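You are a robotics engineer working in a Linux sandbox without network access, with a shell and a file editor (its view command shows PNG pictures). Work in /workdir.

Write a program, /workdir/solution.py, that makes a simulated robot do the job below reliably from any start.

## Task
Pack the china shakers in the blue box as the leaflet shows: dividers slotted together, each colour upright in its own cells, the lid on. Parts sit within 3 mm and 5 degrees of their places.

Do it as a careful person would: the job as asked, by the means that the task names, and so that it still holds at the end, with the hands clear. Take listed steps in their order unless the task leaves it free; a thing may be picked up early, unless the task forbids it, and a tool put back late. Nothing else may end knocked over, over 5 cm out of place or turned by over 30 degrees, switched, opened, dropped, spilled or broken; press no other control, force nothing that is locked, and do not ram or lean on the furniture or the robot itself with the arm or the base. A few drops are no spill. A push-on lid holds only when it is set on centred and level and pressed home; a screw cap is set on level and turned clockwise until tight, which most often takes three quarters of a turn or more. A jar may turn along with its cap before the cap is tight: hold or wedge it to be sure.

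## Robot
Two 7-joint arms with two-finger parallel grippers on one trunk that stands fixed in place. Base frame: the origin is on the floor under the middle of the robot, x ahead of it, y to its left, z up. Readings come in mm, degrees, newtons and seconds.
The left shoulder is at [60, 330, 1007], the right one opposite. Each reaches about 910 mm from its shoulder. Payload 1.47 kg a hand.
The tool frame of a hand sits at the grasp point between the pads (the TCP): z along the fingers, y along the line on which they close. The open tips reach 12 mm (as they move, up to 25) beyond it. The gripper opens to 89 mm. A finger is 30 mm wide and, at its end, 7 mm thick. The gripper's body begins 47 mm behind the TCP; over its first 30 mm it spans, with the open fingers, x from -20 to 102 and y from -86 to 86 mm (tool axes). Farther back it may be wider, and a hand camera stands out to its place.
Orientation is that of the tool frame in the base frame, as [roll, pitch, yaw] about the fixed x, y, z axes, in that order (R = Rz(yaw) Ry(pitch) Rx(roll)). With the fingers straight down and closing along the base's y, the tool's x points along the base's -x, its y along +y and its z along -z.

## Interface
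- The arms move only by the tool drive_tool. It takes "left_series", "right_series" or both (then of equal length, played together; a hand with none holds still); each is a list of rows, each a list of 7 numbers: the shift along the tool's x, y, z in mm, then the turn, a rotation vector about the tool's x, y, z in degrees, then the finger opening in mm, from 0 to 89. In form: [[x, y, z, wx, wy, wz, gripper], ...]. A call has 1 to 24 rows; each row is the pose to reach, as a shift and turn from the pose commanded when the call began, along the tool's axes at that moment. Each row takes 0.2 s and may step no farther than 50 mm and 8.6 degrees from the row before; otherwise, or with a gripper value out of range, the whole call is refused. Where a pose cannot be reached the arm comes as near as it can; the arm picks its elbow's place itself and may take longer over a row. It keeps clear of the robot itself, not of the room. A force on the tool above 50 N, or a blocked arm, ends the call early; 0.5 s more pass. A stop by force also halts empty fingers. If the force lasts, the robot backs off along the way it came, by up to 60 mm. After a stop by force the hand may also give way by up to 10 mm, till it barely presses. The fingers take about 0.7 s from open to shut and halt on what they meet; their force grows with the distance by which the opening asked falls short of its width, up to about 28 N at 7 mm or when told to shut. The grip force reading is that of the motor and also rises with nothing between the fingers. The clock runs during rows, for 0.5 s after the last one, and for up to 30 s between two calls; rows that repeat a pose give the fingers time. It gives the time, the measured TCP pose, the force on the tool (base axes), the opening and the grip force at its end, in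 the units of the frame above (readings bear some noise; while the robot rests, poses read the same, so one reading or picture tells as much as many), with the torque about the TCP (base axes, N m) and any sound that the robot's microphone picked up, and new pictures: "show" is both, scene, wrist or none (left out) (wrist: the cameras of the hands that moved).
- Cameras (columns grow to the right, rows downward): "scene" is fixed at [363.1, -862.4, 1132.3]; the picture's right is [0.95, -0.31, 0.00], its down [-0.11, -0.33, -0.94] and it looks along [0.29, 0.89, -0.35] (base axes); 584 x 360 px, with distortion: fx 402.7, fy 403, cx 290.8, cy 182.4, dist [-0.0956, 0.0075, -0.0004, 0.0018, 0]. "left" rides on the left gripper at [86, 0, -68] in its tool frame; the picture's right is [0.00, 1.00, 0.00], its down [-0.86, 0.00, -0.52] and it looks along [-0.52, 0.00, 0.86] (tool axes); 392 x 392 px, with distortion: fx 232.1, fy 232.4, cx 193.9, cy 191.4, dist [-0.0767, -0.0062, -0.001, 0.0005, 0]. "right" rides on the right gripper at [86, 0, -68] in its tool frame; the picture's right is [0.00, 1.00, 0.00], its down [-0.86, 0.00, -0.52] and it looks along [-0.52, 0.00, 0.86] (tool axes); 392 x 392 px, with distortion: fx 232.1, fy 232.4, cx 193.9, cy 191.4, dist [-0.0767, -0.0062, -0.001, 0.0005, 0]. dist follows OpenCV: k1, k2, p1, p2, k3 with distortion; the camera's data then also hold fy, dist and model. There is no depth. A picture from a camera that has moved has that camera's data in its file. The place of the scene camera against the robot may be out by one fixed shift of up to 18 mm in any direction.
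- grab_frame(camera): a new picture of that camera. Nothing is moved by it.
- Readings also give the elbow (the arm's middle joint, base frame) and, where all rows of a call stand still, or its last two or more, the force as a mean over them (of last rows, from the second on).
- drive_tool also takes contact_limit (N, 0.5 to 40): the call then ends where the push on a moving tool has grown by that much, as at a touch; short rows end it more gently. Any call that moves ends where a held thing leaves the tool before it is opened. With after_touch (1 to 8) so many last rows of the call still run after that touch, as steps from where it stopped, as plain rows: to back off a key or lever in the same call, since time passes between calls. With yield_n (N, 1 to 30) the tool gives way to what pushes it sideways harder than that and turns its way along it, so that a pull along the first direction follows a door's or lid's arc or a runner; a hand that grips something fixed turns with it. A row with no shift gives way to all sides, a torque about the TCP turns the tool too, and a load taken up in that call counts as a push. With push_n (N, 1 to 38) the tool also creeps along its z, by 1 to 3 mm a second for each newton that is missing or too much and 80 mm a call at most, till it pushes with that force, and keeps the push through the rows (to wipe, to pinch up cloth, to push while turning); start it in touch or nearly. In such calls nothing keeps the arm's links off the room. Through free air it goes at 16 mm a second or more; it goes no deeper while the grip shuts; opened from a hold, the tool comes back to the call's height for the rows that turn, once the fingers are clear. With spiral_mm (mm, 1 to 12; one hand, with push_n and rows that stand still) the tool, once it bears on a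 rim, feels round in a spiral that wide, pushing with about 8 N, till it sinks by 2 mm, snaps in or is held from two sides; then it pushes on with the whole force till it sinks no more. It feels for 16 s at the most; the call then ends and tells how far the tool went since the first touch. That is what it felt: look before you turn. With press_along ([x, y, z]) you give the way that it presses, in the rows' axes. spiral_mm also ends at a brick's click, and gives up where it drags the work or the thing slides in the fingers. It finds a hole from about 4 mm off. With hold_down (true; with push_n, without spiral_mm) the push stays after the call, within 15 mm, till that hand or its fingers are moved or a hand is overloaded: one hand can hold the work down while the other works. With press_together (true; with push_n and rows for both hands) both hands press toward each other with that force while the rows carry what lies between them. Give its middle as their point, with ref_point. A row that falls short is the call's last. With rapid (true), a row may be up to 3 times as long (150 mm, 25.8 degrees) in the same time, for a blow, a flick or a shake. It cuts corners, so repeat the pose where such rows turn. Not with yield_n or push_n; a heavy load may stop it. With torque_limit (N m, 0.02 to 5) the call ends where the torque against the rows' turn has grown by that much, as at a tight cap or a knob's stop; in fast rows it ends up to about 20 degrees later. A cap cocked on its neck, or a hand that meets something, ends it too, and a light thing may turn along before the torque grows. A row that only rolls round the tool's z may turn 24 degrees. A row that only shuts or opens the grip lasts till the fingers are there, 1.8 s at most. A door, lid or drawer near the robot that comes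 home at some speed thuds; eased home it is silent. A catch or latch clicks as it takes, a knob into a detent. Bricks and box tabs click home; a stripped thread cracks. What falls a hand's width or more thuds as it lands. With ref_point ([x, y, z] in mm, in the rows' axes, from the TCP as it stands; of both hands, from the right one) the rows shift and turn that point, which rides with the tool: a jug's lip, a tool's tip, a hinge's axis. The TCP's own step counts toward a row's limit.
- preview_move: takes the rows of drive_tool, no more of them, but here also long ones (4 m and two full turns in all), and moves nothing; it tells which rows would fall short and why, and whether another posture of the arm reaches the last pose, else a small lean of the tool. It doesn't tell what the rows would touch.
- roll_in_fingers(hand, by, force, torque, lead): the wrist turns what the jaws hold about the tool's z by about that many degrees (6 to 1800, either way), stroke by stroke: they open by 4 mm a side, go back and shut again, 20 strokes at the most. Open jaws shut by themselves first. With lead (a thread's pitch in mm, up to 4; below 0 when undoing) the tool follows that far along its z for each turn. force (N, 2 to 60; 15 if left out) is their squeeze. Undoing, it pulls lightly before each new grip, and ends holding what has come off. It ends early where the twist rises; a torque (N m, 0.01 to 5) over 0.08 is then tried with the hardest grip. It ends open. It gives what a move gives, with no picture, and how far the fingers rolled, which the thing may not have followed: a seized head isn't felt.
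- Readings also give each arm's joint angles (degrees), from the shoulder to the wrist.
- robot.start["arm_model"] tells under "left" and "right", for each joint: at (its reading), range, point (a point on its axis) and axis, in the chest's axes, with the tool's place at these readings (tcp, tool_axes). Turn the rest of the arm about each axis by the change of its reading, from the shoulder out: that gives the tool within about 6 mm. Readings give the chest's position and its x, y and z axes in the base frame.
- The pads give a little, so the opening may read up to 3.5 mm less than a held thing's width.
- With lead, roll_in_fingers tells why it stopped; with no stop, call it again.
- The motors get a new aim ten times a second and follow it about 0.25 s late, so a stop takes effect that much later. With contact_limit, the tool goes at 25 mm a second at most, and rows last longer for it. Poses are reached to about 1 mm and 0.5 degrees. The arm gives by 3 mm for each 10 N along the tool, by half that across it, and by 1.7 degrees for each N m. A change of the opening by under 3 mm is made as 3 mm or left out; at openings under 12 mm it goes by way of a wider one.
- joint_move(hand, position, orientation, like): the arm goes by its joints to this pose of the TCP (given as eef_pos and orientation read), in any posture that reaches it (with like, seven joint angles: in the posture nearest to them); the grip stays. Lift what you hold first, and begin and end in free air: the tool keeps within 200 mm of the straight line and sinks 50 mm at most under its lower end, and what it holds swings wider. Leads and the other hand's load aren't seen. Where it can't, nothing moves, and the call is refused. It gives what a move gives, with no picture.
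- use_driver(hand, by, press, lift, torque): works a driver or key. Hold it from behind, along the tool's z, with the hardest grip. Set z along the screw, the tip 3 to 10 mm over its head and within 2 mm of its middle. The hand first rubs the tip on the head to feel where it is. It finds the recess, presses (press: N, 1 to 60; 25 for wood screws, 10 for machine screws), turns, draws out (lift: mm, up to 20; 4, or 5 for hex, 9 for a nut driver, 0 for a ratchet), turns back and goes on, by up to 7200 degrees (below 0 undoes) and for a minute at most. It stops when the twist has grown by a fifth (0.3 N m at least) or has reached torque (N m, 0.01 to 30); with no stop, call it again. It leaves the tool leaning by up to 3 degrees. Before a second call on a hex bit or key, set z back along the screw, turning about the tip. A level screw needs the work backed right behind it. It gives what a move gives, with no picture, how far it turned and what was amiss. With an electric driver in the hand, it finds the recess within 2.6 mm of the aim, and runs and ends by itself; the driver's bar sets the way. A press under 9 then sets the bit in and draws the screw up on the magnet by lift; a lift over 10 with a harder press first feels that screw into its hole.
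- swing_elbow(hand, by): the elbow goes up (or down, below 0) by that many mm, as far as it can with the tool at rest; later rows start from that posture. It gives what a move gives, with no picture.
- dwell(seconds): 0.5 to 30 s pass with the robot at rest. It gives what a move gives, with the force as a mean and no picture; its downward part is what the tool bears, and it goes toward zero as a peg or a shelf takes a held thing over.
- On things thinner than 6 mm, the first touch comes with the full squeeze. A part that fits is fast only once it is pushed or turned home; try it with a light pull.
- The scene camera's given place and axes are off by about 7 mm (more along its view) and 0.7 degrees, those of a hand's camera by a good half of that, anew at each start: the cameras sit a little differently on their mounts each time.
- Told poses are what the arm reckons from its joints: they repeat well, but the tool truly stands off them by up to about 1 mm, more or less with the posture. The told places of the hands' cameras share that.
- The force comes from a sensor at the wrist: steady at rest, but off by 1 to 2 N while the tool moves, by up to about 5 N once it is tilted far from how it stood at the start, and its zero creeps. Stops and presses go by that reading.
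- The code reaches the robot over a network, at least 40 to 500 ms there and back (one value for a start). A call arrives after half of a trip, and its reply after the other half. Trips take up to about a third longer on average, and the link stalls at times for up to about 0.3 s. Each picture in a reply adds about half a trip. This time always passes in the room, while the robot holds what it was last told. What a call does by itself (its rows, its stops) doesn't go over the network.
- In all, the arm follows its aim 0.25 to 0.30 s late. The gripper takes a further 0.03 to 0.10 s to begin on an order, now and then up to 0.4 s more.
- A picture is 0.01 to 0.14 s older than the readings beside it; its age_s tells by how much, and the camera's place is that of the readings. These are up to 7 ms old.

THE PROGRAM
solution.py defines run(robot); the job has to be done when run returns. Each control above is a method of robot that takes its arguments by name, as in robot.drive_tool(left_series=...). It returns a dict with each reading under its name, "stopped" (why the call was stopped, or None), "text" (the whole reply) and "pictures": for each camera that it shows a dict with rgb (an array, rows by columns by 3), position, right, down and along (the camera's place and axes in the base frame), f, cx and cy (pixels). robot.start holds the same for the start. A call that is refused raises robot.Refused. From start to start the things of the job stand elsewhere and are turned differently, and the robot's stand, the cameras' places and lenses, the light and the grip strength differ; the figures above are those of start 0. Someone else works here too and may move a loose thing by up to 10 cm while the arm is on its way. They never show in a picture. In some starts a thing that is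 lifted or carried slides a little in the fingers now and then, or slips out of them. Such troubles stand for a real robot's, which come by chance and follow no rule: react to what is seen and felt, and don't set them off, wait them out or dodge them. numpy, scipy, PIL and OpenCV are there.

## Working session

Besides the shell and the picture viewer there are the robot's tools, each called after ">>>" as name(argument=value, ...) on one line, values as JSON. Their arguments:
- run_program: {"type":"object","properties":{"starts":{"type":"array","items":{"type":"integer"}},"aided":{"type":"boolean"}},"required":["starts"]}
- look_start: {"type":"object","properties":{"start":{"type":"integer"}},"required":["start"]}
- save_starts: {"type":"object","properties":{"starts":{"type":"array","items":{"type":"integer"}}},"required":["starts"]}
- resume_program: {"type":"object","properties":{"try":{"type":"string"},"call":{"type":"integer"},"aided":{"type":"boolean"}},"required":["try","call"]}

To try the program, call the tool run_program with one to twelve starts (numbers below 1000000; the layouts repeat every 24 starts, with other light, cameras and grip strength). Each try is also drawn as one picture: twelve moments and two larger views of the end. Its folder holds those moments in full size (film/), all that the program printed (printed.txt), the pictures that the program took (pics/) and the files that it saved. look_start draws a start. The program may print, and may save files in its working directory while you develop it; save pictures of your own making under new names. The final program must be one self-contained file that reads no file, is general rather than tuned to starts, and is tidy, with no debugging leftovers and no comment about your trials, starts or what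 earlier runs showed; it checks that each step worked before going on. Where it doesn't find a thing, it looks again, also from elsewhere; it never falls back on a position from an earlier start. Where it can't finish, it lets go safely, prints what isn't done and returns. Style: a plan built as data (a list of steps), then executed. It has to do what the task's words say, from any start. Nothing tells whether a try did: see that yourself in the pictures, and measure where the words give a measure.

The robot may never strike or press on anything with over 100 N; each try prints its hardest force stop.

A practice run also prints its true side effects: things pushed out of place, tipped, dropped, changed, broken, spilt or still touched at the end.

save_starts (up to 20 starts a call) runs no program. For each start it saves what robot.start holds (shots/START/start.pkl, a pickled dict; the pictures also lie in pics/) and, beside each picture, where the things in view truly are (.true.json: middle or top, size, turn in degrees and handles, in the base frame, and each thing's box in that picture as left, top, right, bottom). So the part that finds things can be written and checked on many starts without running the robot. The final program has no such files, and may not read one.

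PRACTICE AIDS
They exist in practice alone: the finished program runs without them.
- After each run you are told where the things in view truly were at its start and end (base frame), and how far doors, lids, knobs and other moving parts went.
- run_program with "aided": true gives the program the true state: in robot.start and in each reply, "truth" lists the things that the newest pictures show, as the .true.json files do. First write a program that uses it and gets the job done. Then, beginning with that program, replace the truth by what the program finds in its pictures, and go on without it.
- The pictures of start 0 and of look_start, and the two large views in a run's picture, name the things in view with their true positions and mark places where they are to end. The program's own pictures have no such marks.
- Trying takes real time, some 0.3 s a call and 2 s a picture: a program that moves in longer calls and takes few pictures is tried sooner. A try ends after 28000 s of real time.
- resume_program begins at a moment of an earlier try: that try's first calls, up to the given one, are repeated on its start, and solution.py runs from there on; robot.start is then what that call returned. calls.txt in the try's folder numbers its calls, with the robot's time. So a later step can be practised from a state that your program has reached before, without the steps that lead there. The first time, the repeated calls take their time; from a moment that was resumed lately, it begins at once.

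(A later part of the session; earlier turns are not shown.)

View /workdir/v/a.png

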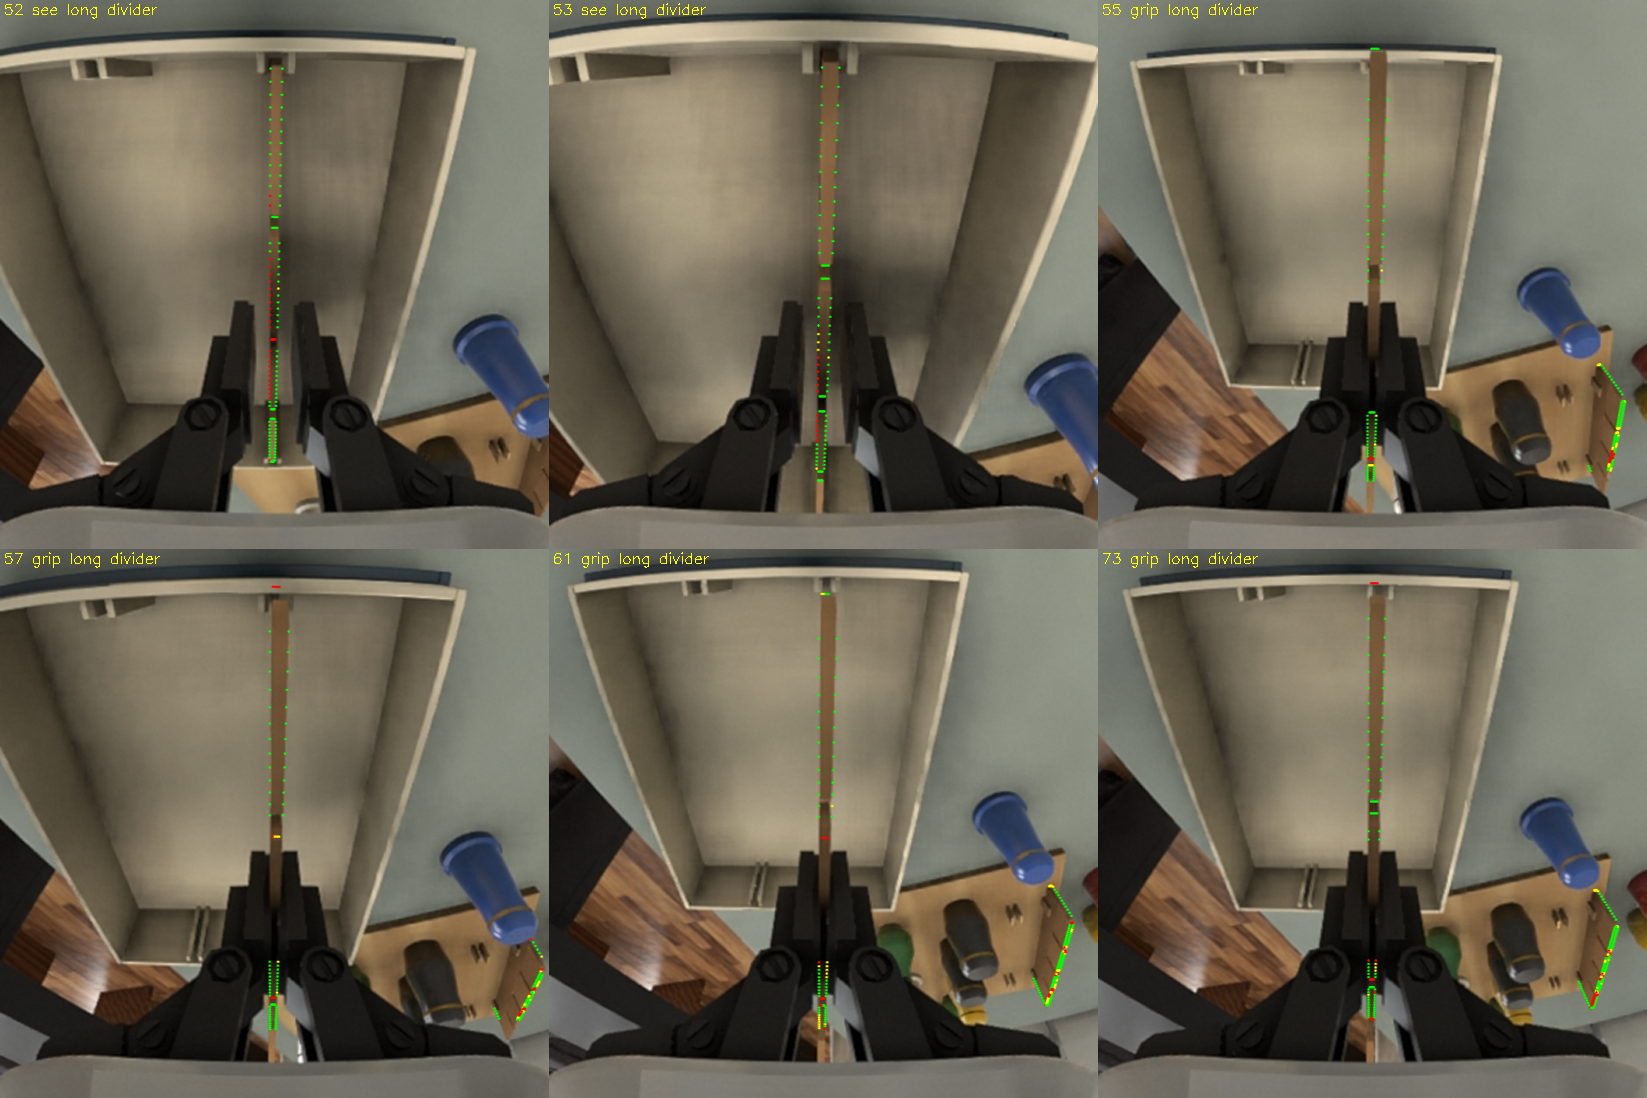

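```bash
cd /workdir; wc -l dev/*.py; cat dev/z_debug.py; cat build.sh final.py; ls runs | tail -30
```

```text
    35 dev/lidtest.py
   241 dev/p1_geometry.py
   148 dev/p2_view.py
   246 dev/p3_hand.py
    82 dev/p4_table.py
   212 dev/p5_fit.py
    78 dev/p6_shapes.py
   136 dev/p7_find.py
   333 dev/p8_bench.py
   293 dev/p9_moves.py
   434 dev/p9x_job.py
    56 dev/z_debug.py
  2294 total


import pickle, time, traceback
np.set_printoptions(precision=1, suppress=True, linewidth=250)
DBG = dict(out=open('dbg.txt', 'w'), snaps=[], count=0, truth=[], bench=None, t0=time.process_time(), force=1)
def xyyaw(T): return np.r_[T[:3, 3], bearing(T[:3, 0])]
def LOG(*a, view=None):
    b = DBG['bench']
    tag = ''
    if view is not None:
        tag = f'#{len(DBG["snaps"])} '
        h = view.hand
        DBG['snaps'].append(dict(label=' '.join(map(str, a[:2])), pic=view.number, side=h.side, fix=h.fix, offset=h.offset, gap=view.gap, shade=np.median(h.balance.votes or [(4.85, 0.06, -0.05)], axis=0),
                                 things=[(t.name, t.pose, bool(t.packed), t is h.load) for t in b.things], truth=view.truth))
    print(tag + ' '.join(' '.join(str(x).split()).replace('[ ', '[').replace(' ]', ']') for x in a), file=DBG['out'], flush=True)
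def TRUTH(part):
    c = [t for t in DBG['truth'] or [] if t['name'].startswith(part.name) and ('box' not in t['name']) or part.name == 'box' and 'box' in t['name']]
    if not c: return ''
    t = min(c, key=lambda t: norm(np.array(t['centre']) - part.middle))
    return f"true{np.array(t['centre']) - part.middle} t{t.get('tilt')}" + (f" y{(t['yaw'] - xyyaw(part.pose)[3] + 90) % 180 - 90:.1f}" if part.name not in SHAKERS else '')
_view = View.__init__
def _init(self, hand, picture):
    _view(self, hand, picture); self.number = DBG['count']; self.truth = DBG['truth']
View.__init__ = _init
_bench = Bench.__init__
def _binit(self, robot):
    DBG['bench'] = self; _bench(self, robot)
Bench.__init__ = _binit
class _Robot:
    def __init__(s, r): s.r = r; s.start = r.start; s.Refused = r.Refused
    def __getattr__(s, n):
        f = getattr(s.r, n)
        def call(**k):
            r = f(**k)
            if n == 'grab_frame': DBG['count'] += 1; DBG['truth'] = r.get('truth')
            for l in r.get('text', '').split('\n'):
                if 'sound' in l.lower() or 'heard' in l.lower(): LOG('SOUND', l[:200])
            return r
        return call
_run = run
def run(robot):
    try:
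        _run(_Robot(robot))
    except BaseException:
        LOG(traceback.format_exc()); print(traceback.format_exc()[-400:])
    LOG('cpu', round(time.process_time() - DBG['t0']))
    pickle.dump(DBG['snaps'], open('snaps.pkl', 'wb'))
def PLACE(part):
    T = DBG['truth'] or []
    c = [t for t in T if t['name'].startswith(part.name) and 'box' not in t['name']]
    b = [t for t in T if t['name'] == 'blue shaker box']
    if not c or not b: return ''
    t = min(c, key=lambda t: norm(np.array(t['centre']) - part.middle))
    p = apply(inv(shift(*b[0]['centre']) @ turn(z=b[0]['yaw'])), t['centre'])
    odd = {'long divider': (0, .5), 'short divider': (0, 0)}.get(part.name, (.5, 0))
    return f"TRUE{np.r_[p[:2] - (np.round(p[:2] / 49 - odd) + odd) * 49, p[2] + 19 - part.shape.middle[2]]} t{t.get('tilt')}"
cd /workdir && cat $(ls dev/p[0-9]*.py | LC_ALL=C sort) dev/z_debug.py > solution.py && python3 -m py_compile solution.py && wc -l solution.py
import glob
src=''.join(open(f).read() for f in sorted(glob.glob('/workdir/dev/p[0-9]*.py')))
out=''.join(l for l in src.splitlines(True) if 'LOG(' not in l and not l.rstrip().endswith('# dbg'))
import sys
open(sys.argv[1] if len(sys.argv)>1 else '/workdir/solution.py','w').write(out)
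018_start70
018_start71
019_start24
019_start25
019_start33
019_start35
019_start60
019_start62
019_start68
020_start24
020_start26
020_start27
020_start35
020_start60
020_start62
020_start68
021_start28
021_start29
021_start30
021_start31
021_start32
021_start34
021_start61
022_start51
022_start54
022_start56
022_start57
022_start60
022_start63
022_start69
```

```bash
cd /workdir; cat dev/p1_geometry.py dev/p2_view.py dev/p3_hand.py
```

```text
"""Packs the china shakers in their box.

The hands' cameras find the parts by fitting their shapes to edges in the pictures.  PLAN, at the end of this file,
lists the leaflet's steps; for each, a part is fetched, lined up over its place by sight, let down by touch, and
measured where it stands.
"""
import functools
import itertools
from collections import Counter, namedtuple

import cv2
import numpy as np
from scipy import ndimage
from scipy.linalg import block_diag
from scipy.spatial import ConvexHull
from scipy.spatial.transform import Rotation

inv = np.linalg.inv
norm = np.linalg.norm
UP = np.array([0.0, 0.0, 1.0])


class Trouble(Exception):
    """A step did not go as planned."""


# --------------------------------------------------------------------------
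# Poses: 4 x 4 matrices in mm, angles in degrees
# --------------------------------------------------------------------------

def frame(axes=np.eye(3), origin=(0, 0, 0)):
    pose = np.eye(4)
    pose[:3, :3], pose[:3, 3] = axes, origin
    return pose


def shift(x=0.0, y=0.0, z=0.0):
    return frame(origin=(x, y, z))


def turn(x=0.0, y=0.0, z=0.0):
    return frame(Rotation.from_rotvec([x, y, z], degrees=True).as_matrix())


def apply(pose, points):
    return np.asarray(points, float) @ pose[:3, :3].T + pose[:3, 3]


def turn_of(pose):
    return Rotation.from_matrix(pose[:3, :3]).as_rotvec(degrees=True)


def unit(vectors):
    return vectors / np.maximum(norm(vectors, axis=-1, keepdims=True), 1e-9)


def wrap(angle):
    return (angle + 180) % 360 - 180


def bearing(vectors):
    return np.degrees(np.arctan2(vectors[..., 1], vectors[..., 0]))


def polar(angle, length=1.0):
    return length * np.array([np.cos(np.radians(angle)), np.sin(np.radians(angle))])


def angle_between(a, b):
    return np.degrees(np.arccos(np.clip(unit(a) @ unit(b), -1, 1)))


def tipping(axis):
    """The least turn that takes the vertical to this axis."""
    hinge = np.cross(UP, axis)
    return turn(*unit(hinge) * angle_between(UP, axis))


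def about(point, motion):
    return shift(*point) @ motion @ shift(*-point)


def raised(pose, height):
    return shift(z=height) @ pose


def apart(a, b):
    """Distance and angle between two poses."""
    return norm(a[:3, 3] - b[:3, 3]), norm(turn_of(inv(a) @ b))


def corners(low, high):
    return np.array(list(itertools.product(*zip(low, high))), float)


# --------------------------------------------------------------------------
# Shapes: each gives distances, what it hides, and the outline to look for
# --------------------------------------------------------------------------

Outline = namedtuple('Outline', 'points tangents inward tones')


class Blocks:
    """A shape made of blocks, some of which may be clear.  Each edge is (from, to, way into its face,
    normal of that face, normal of the next face if only seen as a silhouette, tone)."""

    def __init__(self, blocks, edges=(), spacing=5.0, clear=()):
        self.low, self.high = (np.array(side, float) for side in zip(*blocks, *clear))
        self.opaque = len(blocks)
        self.middle = (self.low.min(0) + self.high.max(0)) / 2
        self.radius = norm(self.high.max(0) - self.middle)
        rows, self.tones = [], []
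        for start, end, inward, facing, beyond, tone in edges:
            count = max(5, int(norm(end - start) / spacing))
            for part in (np.arange(count) + 0.5) / count:
                rows.append([start + part * (end - start), unit(end - start), inward, facing, beyond])
                self.tones.append(tone)
        self.edges, self.tones = np.array(rows, float).reshape(-1, 5, 3), np.array(self.tones)

    def distance(self, points):
        beyond = np.maximum(self.low - points[:, None], points[:, None] - self.high)
        return (norm(np.maximum(beyond, 0), axis=2) + np.minimum(beyond.max(2), 0)).min(1)

    def hides(self, points, eye):
        rays = points - eye
        rays = np.where(np.abs(rays) < 1e-6, 1e-6, rays)[:, None]
        a, b = (self.low + 0.2 - eye) / rays, (self.high - 0.2 - eye) / rays
        enter, leave = np.minimum(a, b).max(2), np.maximum(a, b).min(2)
        return ((enter < leave) & (enter < 1) & (leave > 0))[:, :self.opaque].any(1)

    def outline(self, eye):
        points, tangents, inward, facing, beyond = self.edges.transpose(1, 0, 2)
        sight = unit(eye - points)
        seen = ((sight * facing).sum(1) > 0.1) & ((sight * beyond).sum(1) <= 0)
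        seen[seen] = ~self.hides(points[seen] + 0.3 * facing[seen], eye)
        return Outline(points[seen], tangents[seen], inward[seen], self.tones[seen])

    @functools.lru_cache(None)
    def skin(self, spacing):
        return np.vstack([hull_points(corners(low, high), spacing) for low, high in zip(self.low, self.high)])


def face_edges(low, high, axis, side, tone, silhouette=True, hole=False):
    """The four edges of one face of a block, or of a hole in a face."""
    axes, ends = np.eye(3), np.array([low, high], float)
    edges = []
    for across, end in itertools.product([k for k in range(3) if k != axis], (0, 1)):
        start, stop = ends.copy()
        start[axis] = stop[axis] = ends[side, axis]
        start[across] = stop[across] = ends[end, across]
        outward = axes[across] * (2 * end - 1)
        edges.append((start, stop, outward if hole else -outward, axes[axis] * (2 * side - 1),
                      outward * silhouette, tone))
    return edges


def block_edges(low, high, tone):
    return [edge for axis in range(3) for side in (0, 1) for edge in face_edges(low, high, axis, side, tone)]


def hull_points(eight, spacing):
    """Points all over the faces of a six-sided body."""
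    body = eight.reshape(2, 2, 2, 3)
    counts = [2 + int(norm(np.diff(body, axis=k), axis=-1).max() / spacing) for k in range(3)]
    grid = np.stack(np.meshgrid(*[np.linspace(0, 1, n) for n in counts], indexing='ij'), -1).reshape(-1, 3)
    grid = grid[((grid == 0) | (grid == 1)).any(1)]
    a, b, c = np.stack([1 - grid, grid], -1).transpose(1, 0, 2)
    return np.einsum('ni,nj,nk,ijkd->nd', a, b, c, body)


class Turned:
    """A shape that is round about its z, given by (height, radius) from the foot up, with a gold band."""

    def __init__(self, tone, profile, band, creases):
        self.tone, self.band, self.creases = tone, band, creases
        self.z, self.r = np.array(profile, float).T
        self.height = self.z[-1]
        self.middle = UP * self.height / 2
        self.radius = np.hypot(self.r, self.z - self.height / 2).max()
        slopes = unit(np.stack([np.diff(self.z), -np.diff(self.r)], 1))
        self.normals = np.vstack([[0, -1], slopes, [0, 1]])

    def width_at(self, z):
        return np.interp(z, self.z, self.r)

    def distance(self, points):
        z = points[..., 2]
        side = np.hypot(points[..., 0], points[..., 1]) - self.width_at(z)
        end = np.maximum(-z, z - self.height)
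        return np.hypot(np.maximum(side, 0), np.maximum(end, 0)) + np.minimum(np.maximum(side, end), 0)

    def pierced(self, points, eye, beyond):
        rays = unit(points - eye)
        depths = (rays @ (self.middle - eye))[:, None] + np.linspace(-self.radius, self.radius, 41)
        inside = self.distance(eye + depths[..., None] * rays[:, None]) < -0.3
        return (inside & (beyond | (depths < norm(points - eye, axis=1)[:, None]))).any(1)

    def hides(self, points, eye):
        return self.pierced(points, eye, False)

    def outline(self, eye):
        far, towards = max(np.hypot(*eye[:2]), 1e-6), np.arctan2(eye[1], eye[0])
        rows = []
        ring = np.radians(np.arange(4, 360, 8)) + towards

        def sights(z, r):
            """Ways from the points of a ring to the eye: outward and upward."""
            around = ring - towards
            return unit(np.stack([far * np.cos(around) - r, 0 * around + eye[2] - z, far * np.sin(around)], 1))[:, :2]

        for k, (z, r) in enumerate(zip(self.z, self.r)):
            below, above, sight = self.normals[k], self.normals[k + 1], sights(z, r)
            if below[0] * above[1] > below[1] * above[0]:
                rim = (sight @ below) * (sight @ above) < 0
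                rows += [(a, r, z, 1, 0, 0, *unit(below + above)) for a in ring[rim]]
            if k + 1 < len(self.z):
                cosine = (r - above[1] * (eye[2] - z) / above[0]) / far
                heights = np.arange(z + 1, self.z[k + 1] - 0.5, 2.0) if abs(cosine) < 1 else ()
                rows += [(towards + side * np.arccos(cosine), self.width_at(h), h, 0, -above[1], above[0], *above)
                         for h in heights for side in (-1, 1)]
        kinds = [self.tone] * len(rows)
        for kind, z in (('band', self.band), ('crease', self.height), *(('crease', z) for z in self.creases)):
            r = self.width_at(z) + 0.3 * (kind == 'band')
            faces = self.normals[np.searchsorted(self.z, (z - 0.1, z + 0.1))]
            shown = (sights(z, r) @ faces.T > 0.1).all(1)
            rows += [(a, r, z, 1, 0, 0, *unit(faces.sum(0))) for a in ring[shown]]
            kinds += [kind] * shown.sum()
        a, r, z, t_round, t_out, t_up, n_out, n_up = np.array(rows).reshape(-1, 8).T[..., None]
        out, kinds = np.hstack([np.cos(a), np.sin(a), 0 * a]), np.array(kinds)
        points = r * out + z * UP
        tangents = t_round * np.cross(UP, out) + t_out * out + t_up * UP
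        inward = -(n_out * out + n_up * UP)
        seen = ~self.pierced(points, eye, (kinds == self.tone)[:, None])
        return Outline(points[seen], tangents[seen], inward[seen], kinds[seen])

    @functools.lru_cache(None)
    def skin(self, spacing):
        heights = np.union1d(self.z, np.arange(0, self.height, spacing))
        ring = np.linspace(0, 2 * np.pi, int(120 / spacing), endpoint=False)
        return np.array([(r * np.cos(a), r * np.sin(a), z)
                         for z, r in zip(heights, self.width_at(heights)) for a in ring])


# --------------------------------------------------------------------------
# Pictures
# --------------------------------------------------------------------------

TABLE = 740.0
GRID = np.dstack(np.broadcast_arrays(*np.mgrid[0:1100:10, -1000:1100:10], TABLE))
MOUNT = shift(86.5, 0, -67.8) @ turn(y=-31.13) @ turn(z=90)

# Ranges of brightness, green against red and blue against green, measured against the table top.
TONES = {
    'table': ((-0.5, 0.5), (-0.04, 0.04), (-0.06, 0.06)),
    'red': ((-1.6, 0.4), (-3.0, -0.62), (-0.52, 0.2)),
    'yellow': ((-1.0, 0.7), (-0.48, -0.1), (-3.0, -0.66)),
    'blue': ((-1.15, 0.4), (-0.3, 0.45), (0.26, 2.0)),
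    'green': ((-1.5, 0.3), (-0.1, 2.0), (-2.0, -0.22)),
    'white': ((-0.25, 2.0), (-0.2, -0.05), (-0.17, 0.14)),
    'black': ((-4.0, -0.42), (-0.42, 0.03), (-0.42, 0.18)),
    'cream': ((-0.5, 2.0), (-0.18, -0.06), (-0.2, -0.03)),
    'pale': ((-0.6, 2.0), (-0.22, -0.02), (-0.22, 0.1)),
    'navy': ((-4.0, -0.45), (0.06, 0.8), (0.04, 0.42)),
    'wood': ((-2.5, 0.5), (-0.55, -0.2), (-0.68, -0.17)),
    'card': ((-2.5, -0.4), (-0.58, -0.22), (-0.7, -0.17)),
    'tab': ((-2.0, -0.3), (-0.75, -0.3), (-0.22, 0.05)),
}


def camera_pose(picture):
    axes = np.array([picture['right'], picture['down'], picture['along']], float).T
    return frame(Rotation.from_matrix(axes).as_matrix(), picture['position'])


def sample(image, pixels):
    """The image's values at pixel places of any shape."""
    flat = pixels.reshape(-1, 2).astype(np.float32)
    padded = np.vstack([flat, np.zeros((256 - len(flat) % 256, 2), np.float32)]).reshape(-1, 256, 2)
    values = cv2.remap(image, padded, None, cv2.INTER_LINEAR, borderValue=0)
    return values.reshape(-1, *image.shape[2:])[:len(flat)].reshape(pixels.shape[:-1] + image.shape[2:])


def shades(rgb, blur):
    """Brightness, green against red, and blue against green, as logarithms."""
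    red, green, blue = np.log(cv2.GaussianBlur(rgb, (0, 0), blur) + 4).transpose(2, 0, 1)
    return np.dstack([(red + green + blue) / 3, green - red, blue - green])


def alike(colours, shade, width):
    """Which colours have this shade's hue, and roughly its brightness."""
    change = colours - shade
    return (norm(change[..., 1:] * (1, 0.6), axis=-1) < width) & (np.abs(change[..., 0]) < 15 * width)


def nearest_shade(colours, shade):
    """The shade near this one that many of the colours have."""
    for width in (0.04, 0.03, 0.025, 0.025):
        near = colours[alike(colours, shade, width)]
        shade = np.median(near, axis=0) if len(near) > 250 else shade
    return shade


class Lens:
    def __init__(self, picture):
        self.focal = np.array([picture['f'], picture.get('fy', picture['f'])])
        self.centre = np.array([picture['cx'], picture['cy']])
        self.distortion = picture.get('dist', np.zeros(5))
        self.size = picture['rgb'].shape[:2]

    def project(self, points):
        """Pixel places of points given in the camera's frame; far outside for those behind it."""
        flat = points[..., :2] / np.maximum(points[..., 2:], 1e-3)
        flat = flat / np.maximum(norm(flat, axis=-1, keepdims=True) / 1.65, 1)
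        x, y = flat[..., 0], flat[..., 1]
        k1, k2, p1, p2, k3 = self.distortion
        r2 = x * x + y * y
        scale = 1 + r2 * (k1 + r2 * (k2 + r2 * k3))
        bent = np.stack([x * scale + 2 * p1 * x * y + p2 * (r2 + 2 * x * x),
                         y * scale + 2 * p2 * x * y + p1 * (r2 + 2 * y * y)], -1)
        return np.where(points[..., 2:] > 5, bent * self.focal + self.centre, -1000.0)


def bare_spots(picture):
    """Spots of GRID at which the scene camera sees the bare table top: the greenest of the common greys."""
    pixels = Lens(picture).project(apply(inv(camera_pose(picture)), GRID))
    colours = sample(shades(picture['rgb'].astype(np.float32), 1.5), pixels)
    greys = colours[(colours[..., 0] > 3.8) & (np.abs(colours[..., 1:]) < 0.5).all(-1)]
    counts = np.array([alike(greys, grey, 0.025).sum() for grey in greys[::10]])
    common = greys[::10][counts >= min(800, counts.max())]
    return GRID[ndimage.binary_erosion(alike(colours, nearest_shade(greys, common[common[:, 1].argmax()]), 0.035))]


class Balance:
    """How the table top looks to one camera; all other colours are measured against that."""

    def __init__(self, spots):
        self.spots, self.votes = spots, []

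    def table_shade(self, view):
        picture = shades(view.rgb, 1.5)
        colours = sample(picture, view.project(self.spots[view.shows(self.spots)]))[::4]
        if len(colours) > 60 and view.eye[2] > TABLE + 200:
            pairs = alike(colours[:, None], colours, 0.025)
            self.votes.append(np.median(colours[pairs[pairs.sum(1).argmax()]], axis=0))
        agreed = np.median(self.votes or [(4.85, 0.06, -0.05)], axis=0)
        shade = nearest_shade(picture[::3, ::3][view.open[::3, ::3] > 0], agreed)
        return shade if alike(shade, agreed, 0.035) else agreed


class View:
    """One picture of a hand's camera."""

    def __init__(self, hand, picture):
        self.hand, self.gap = hand, hand.gap
        self.told = camera_pose(picture)
        self.rgb = picture['rgb'].astype(np.float32)
        self.open = hand.open_field()
        self.shades = (shades(self.rgb, 0.7) - hand.balance.table_shade(self)).astype(np.float32)
        self.tones = {}

    @property
    def pose(self):
        return shift(*self.hand.offset) @ self.told @ self.hand.fix

    @property
    def tool(self):
        return shift(*self.hand.offset) @ self.told @ inv(MOUNT)

    @property
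    def eye(self):
        return self.pose[:3, 3]

    def project(self, points):
        return self.hand.lens.project(apply(inv(self.pose), points))

    def shows(self, points):
        return sample(self.open, self.project(points)) > 0.99

    def tone(self, name, pixels):
        """How well the picture has this tone at the pixel places, from 0 to 1."""
        if name not in self.tones:
            low, high = np.array(TONES[name], np.float32).T
            soft = np.minimum((high - low) / 2, (0.2, 0.08, 0.08)).astype(np.float32)
            within = np.minimum(self.shades - low, high - self.shades) / soft + 0.5
            self.tones[name] = (255 * within.clip(0, 1).min(2)).astype(np.uint8)
        return sample(self.tones[name], pixels) / np.float32(255)

    def tone_at(self, name, points):
        return self.tone(name, self.project(points))


# --------------------------------------------------------------------------
# The hands
# --------------------------------------------------------------------------

FINGERS_DOWN = turn(x=180)
PINCH, WRIST_BEHIND, WRIST_OFFSET, ARM_SPAN = 18.0, 247.0, 76.0, 641.0
MAX_SPIN, MAX_LEAN, MAX_INWARD = 155.0, 61.0, 48.0


def tool_pose(position, yaw, lean=(0, 0)):
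    """Fingers down, camera towards `yaw`, then tipped so that they point towards `lean` (x, y degrees)."""
    return shift(*position) @ turn(lean[1], -lean[0]) @ turn(z=yaw) @ FINGERS_DOWN


def lean_of(pose):
    x, y, _ = turn_of(tipping(-pose[:3, 2]))
    return np.array([-y, x])


def yaw_of(poses):
    return np.degrees(np.arctan2(poses[..., 1, 0] + poses[..., 0, 1], poses[..., 0, 0] - poses[..., 1, 1]))


def drawn_up(pose, distance):
    """The tool's pose farther up, but not moved along the line on which the fingers shut."""
    across = pose[:3, 1]
    return shift(*distance * unit(UP - across * across[2])) @ pose


def tip_depth(gap):
    """How far the finger tips reach beyond the TCP."""
    return np.sqrt(55.0 ** 2 - (gap / 2 - 9) ** 2) - 30


def gripper_parts(gap):
    """The gripper as six-sided bodies in the tool frame: fingers and housing first, then the rest."""
    def body(low, high):
        return np.array([(xs[i], ys[j], z) for i in (0, 1) for j in (0, 1) for xs, ys, z in (low, high)], float)

    g, tip = gap / 2, tip_depth(gap)
    finger = [corners((-15, g, tip - 10), (15, g + 7, tip)),
              corners((-15, g, tip - 46), (15, g + 14, tip - 10)),
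              body(((-14, 14), (g + 1, g + 17), tip - 42), ((-14, 14), (min(g + 1, 30), g + 53 - g / 6), tip - 72)),
              corners((-10, 45, tip - 90), (10, g + 53 - g / 6, tip - 72))]
    housing = body(((-21, 31), (-54, 54), -47), ((-38, 38), (-52, 52), -155))
    return finger + [part * (1, -1, 1) for part in finger] + [housing], [
        corners((72, -16, -103), (112, 16, -66)), corners((-57, -20, -123), (-30, 20, -83)),
        body(((70, 90), (-6, 6), -90), ((30, 50), (-6, 6), -130)), corners((-40, -50, -290), (40, 50, -155))]


@functools.lru_cache(None)
def gripper_skin(gap):
    near, rest = gripper_parts(gap)
    return np.vstack([hull_points(part, 6 if part[:, 2].max() > -30 else 16) for part in near + rest])


class Hand:
    """One arm with its gripper and camera."""

    def __init__(self, robot, side, balance):
        self.robot, self.side, self.balance = robot, side, balance
        start = robot.start
        chest = frame(np.array(start['chest axes']).T, start['chest position'])
        self.shoulder = apply(chest, start['arm_model'][side]['point'][0])
        self.sense = np.sign(start['arm_model'][side]['axis'][0][2])
        self.bias, self.offset, self.fix = np.zeros(3), np.zeros(3), np.eye(4)
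        self.read(start)
        self.order = min(self.gap, 89.0)
        self.lens = Lens(start['pictures'][side])
        self.load = self.grip = self.first_grip = self.origin = None

    def read(self, reply):
        side = self.side
        axes = Rotation.from_euler('xyz', reply[side + '_orientation'], degrees=True).as_matrix()
        self.told = frame(axes, reply[side + '_eef_pos'] + self.bias)
        self.gap = reply[side + '_finger_gap']
        self.force = np.array(reply[side + '_ft_force'])  # dbg
        self.elbow = np.array(reply[side + '_elbow'])
        self.reply = reply

    @property
    def pose(self):
        return shift(*self.offset) @ self.told

    # The camera

    def open_field(self):
        """Where the gripper does not block the camera's picture."""
        field = np.ones(self.lens.size, np.uint8)

        def paint(body, value):
            pixels = self.lens.project(apply(inv(MOUNT @ self.fix), hull_points(body, 8)))
            cv2.fillConvexPoly(field, cv2.convexHull(pixels[pixels[:, 0] > -999].round().astype(np.int32)), value)

        for part in gripper_parts(np.clip(self.gap, 0, 89))[0]:
            paint(part, 0)
        field = cv2.erode(field, np.ones((9, 9), np.uint8), borderValue=0)
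        if self.gap > 2:
            paint(corners((-88, -3.2, 12), (-28, 3.2, 12.1)), 1)
        return field.astype(np.float32)

    def nudge(self, change):
        """Correct the camera's place on its mount, and the arm's place in the room."""
        self.fix = self.fix @ shift(*change[:3]) @ turn(*change[3:6])
        self.offset = self.offset + change[6:]

    def look(self):
        """Take a picture; from then on the tool's place is reckoned as the camera's is."""
        view = View(self, self.robot.grab_frame(camera=self.side)['pictures'][self.side])
        told = view.told @ inv(MOUNT)
        self.bias, self.told = self.bias + told[:3, 3] - self.told[:3, 3], told
        if self.load:
            self.load.pose = self.pose @ self.grip
        return view

    # Reach

    def over(self, heading, distance, height, spin=0.0, lean=0.0):
        """A pose given from the shoulder, the fingers leaning away from it."""
        position = np.r_[self.shoulder[:2] + polar(heading, distance), TABLE + height]
        return tool_pose(position, heading + spin, polar(heading, lean))

    @property
    def rest(self):
        return self.over(12 * np.sign(self.shoulder[1]), 350, 310)

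    def heading(self, poses):
        return bearing(poses[..., :3, 3] - self.shoulder)

    def wrist(self, poses):
        """Where the wrist's centre is with the arm as little stretched as it can be."""
        axis = poses[..., :3, 2]
        back = poses[..., :3, 3] - WRIST_BEHIND * axis
        home = self.shoulder - back
        return back + WRIST_OFFSET * unit(home - axis * (home * axis).sum(-1, keepdims=True))

    def slack(self, poses):
        """Millimetres of reach to spare."""
        return ARM_SPAN - norm(self.wrist(poses) - self.shoulder, axis=-1)

    def spin(self, poses):
        """The tool's yaw against the arm's own direction: about what the last joint has to turn."""
        return wrap(yaw_of(poses) - self.heading(poses))

    def strain(self, poses):
        """How awkward the poses are for the arm; endless where it cannot take them."""
        slack, spin = self.slack(poses), np.abs(self.spin(poses))
        lean = np.degrees(np.arccos(np.clip(-poses[..., 2, 2], -1, 1)))
        cost = (lean / 15) ** 2 + (spin / 110) ** 4 + np.maximum(12 - slack, 0) / 4
        own_side = -np.sign(self.shoulder[1]) * self.heading(poses) < MAX_INWARD
        in_reach = (slack > -5) & (slack < ARM_SPAN - 230)
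        return np.where(own_side & in_reach & (spin < MAX_SPIN) & (lean < MAX_LEAN), cost, np.inf)

    def leant(self, pose, angle, pivot=PINCH):
        """The pose with the fingers turned away from the shoulder, about a point so far along them."""
        return about(apply(pose, pivot * UP), turn(*polar(self.heading(pose) - 90, angle))) @ pose

    def eased(self, pose, pivot=PINCH):
        """The pose, leant as far as it takes to reach it."""
        poses = (self.leant(pose, angle, pivot) for angle in np.arange(0, 50, 0.5))
        return next((leant for leant in poses if self.slack(leant) > -4), pose)

    def aimed(self, point, spin, distance):
        """A pose from which the camera sees the point."""
        heading = bearing(point - self.shoulder)
        sight = apply(MOUNT, distance * unit(np.array([0, -0.2, 1])))
        leans = sorted(range(-32, 41, 4), key=lambda lean: abs(lean - 12))
        for lean, back in [(lean, 0) for lean in leans] + [(40, back) for back in range(20, 400, 20)]:
            pose = tool_pose((0, 0, 0), heading + spin, polar(heading, lean))
            pose = shift(*-polar(heading, back)) @ shift(*point - apply(pose, sight)) @ pose
            if 10 < self.slack(pose) < ARM_SPAN - 250:
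                break
        return pose

    def skin(self, pose, gap):
        """Points all over the gripper and the wrist."""
        ball = unit(hull_points(corners((-1, -1, -1), (1, 1, 1)), 1))
        return np.vstack([apply(pose, gripper_skin(round(gap))), self.wrist(pose) + 60 * ball])

    # Moving

    def way(self, start, goal, step=48.0):
        """Poses along a straight line, turning the way that the last joint allows."""
        ends = [np.r_[pose[:3, 3], lean_of(pose), self.spin(pose) + self.heading(pose)] for pose in (start, goal)]
        change = ends[1] - ends[0]
        if abs(wrap(change[5])) < 20:
            change[5] = wrap(change[5])
        count = int(np.ceil(max(norm(change[:3]) / step, norm(change[3:]) / min(6.8, step / 2), 1)))
        states = ends[0] + np.outer(np.arange(1, count + 1) / count, change)
        return [tool_pose(state[:3], state[5], state[3:5]) for state in states]

    def route(self, goals, step=48.0):
        """Poses by way of the goals, with a halt at each so that no corner is cut."""
        return [pose for a, b in zip([self.pose, *goals], goals) for pose in self.way(a, b, step) + [b]]

    def rows(self, start, poses):
        steps = [inv(start) @ pose for pose in poses]
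        return [[float(value) for value in (*step[:3, 3], *turn_of(step), self.order)] for step in steps]

    def drive(self, poses, **options):
        """Play the poses; tells why the arm was stopped, if it was."""
        start = self.pose
        while poses:
            count = min(len(poses), 24)
            while count > 1 and max(apart(start, pose)[1] for pose in poses[:count]) > 165:
                count -= 1
            self.read(self.robot.drive_tool(**{self.side + '_series': self.rows(start, poses[:count])}, **options))
            if self.reply['stopped']:
                return self.reply['stopped']
            start, poses = poses[count - 1], poses[count:]
            if poses and (apart(start, self.pose)[0] > 10 or apart(start, self.pose)[1] > 5):
                return 'fell short'
        return None

    def move(self, *goals, step=48.0, **options):
        """Go by way of the goals, and check the arrival."""
        stopped = self.drive(self.route(goals, step), **options)
        if not stopped and apart(self.pose, goals[-1])[0] > 3:
            stopped = self.drive(self.route(goals[-1:], step), **options)
        distance, angle = apart(self.pose, goals[-1])
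        if stopped or distance > 6 or angle > 3:
            why = stopped or f'{distance:.0f} mm and {angle:.0f} degrees off'
            raise Trouble(f'the {self.side} hand did not arrive ({why})')

    def open_to(self, gap):
        self.order = float(gap)
        self.drive([self.pose])

    def raise_elbow(self):
        """Swing the elbow back up if it has wandered to the side."""
        aside = (self.elbow - self.shoulder)[:2] @ polar(self.heading(self.pose) + 90)
        if abs(aside) > 70:
            self.read(self.robot.swing_elbow(hand=self.side, by=100))

    def repose(self, goal):
        """Go to a pose by the joints, into the plain elbow-up posture."""
        like = [self.sense * self.heading(goal), 10, 0, 95, 0, 75, -self.sense * self.spin(goal)]
        angles = Rotation.from_matrix(goal[:3, :3]).as_euler('xyz', degrees=True)
        try:
            self.read(self.robot.joint_move(hand=self.side, position=goal[:3, 3].tolist(), orientation=angles.tolist(),
                                            like=[float(angle) for angle in like]))
        except self.robot.Refused:
            LOG('repose refused')
            self.move(goal)
```

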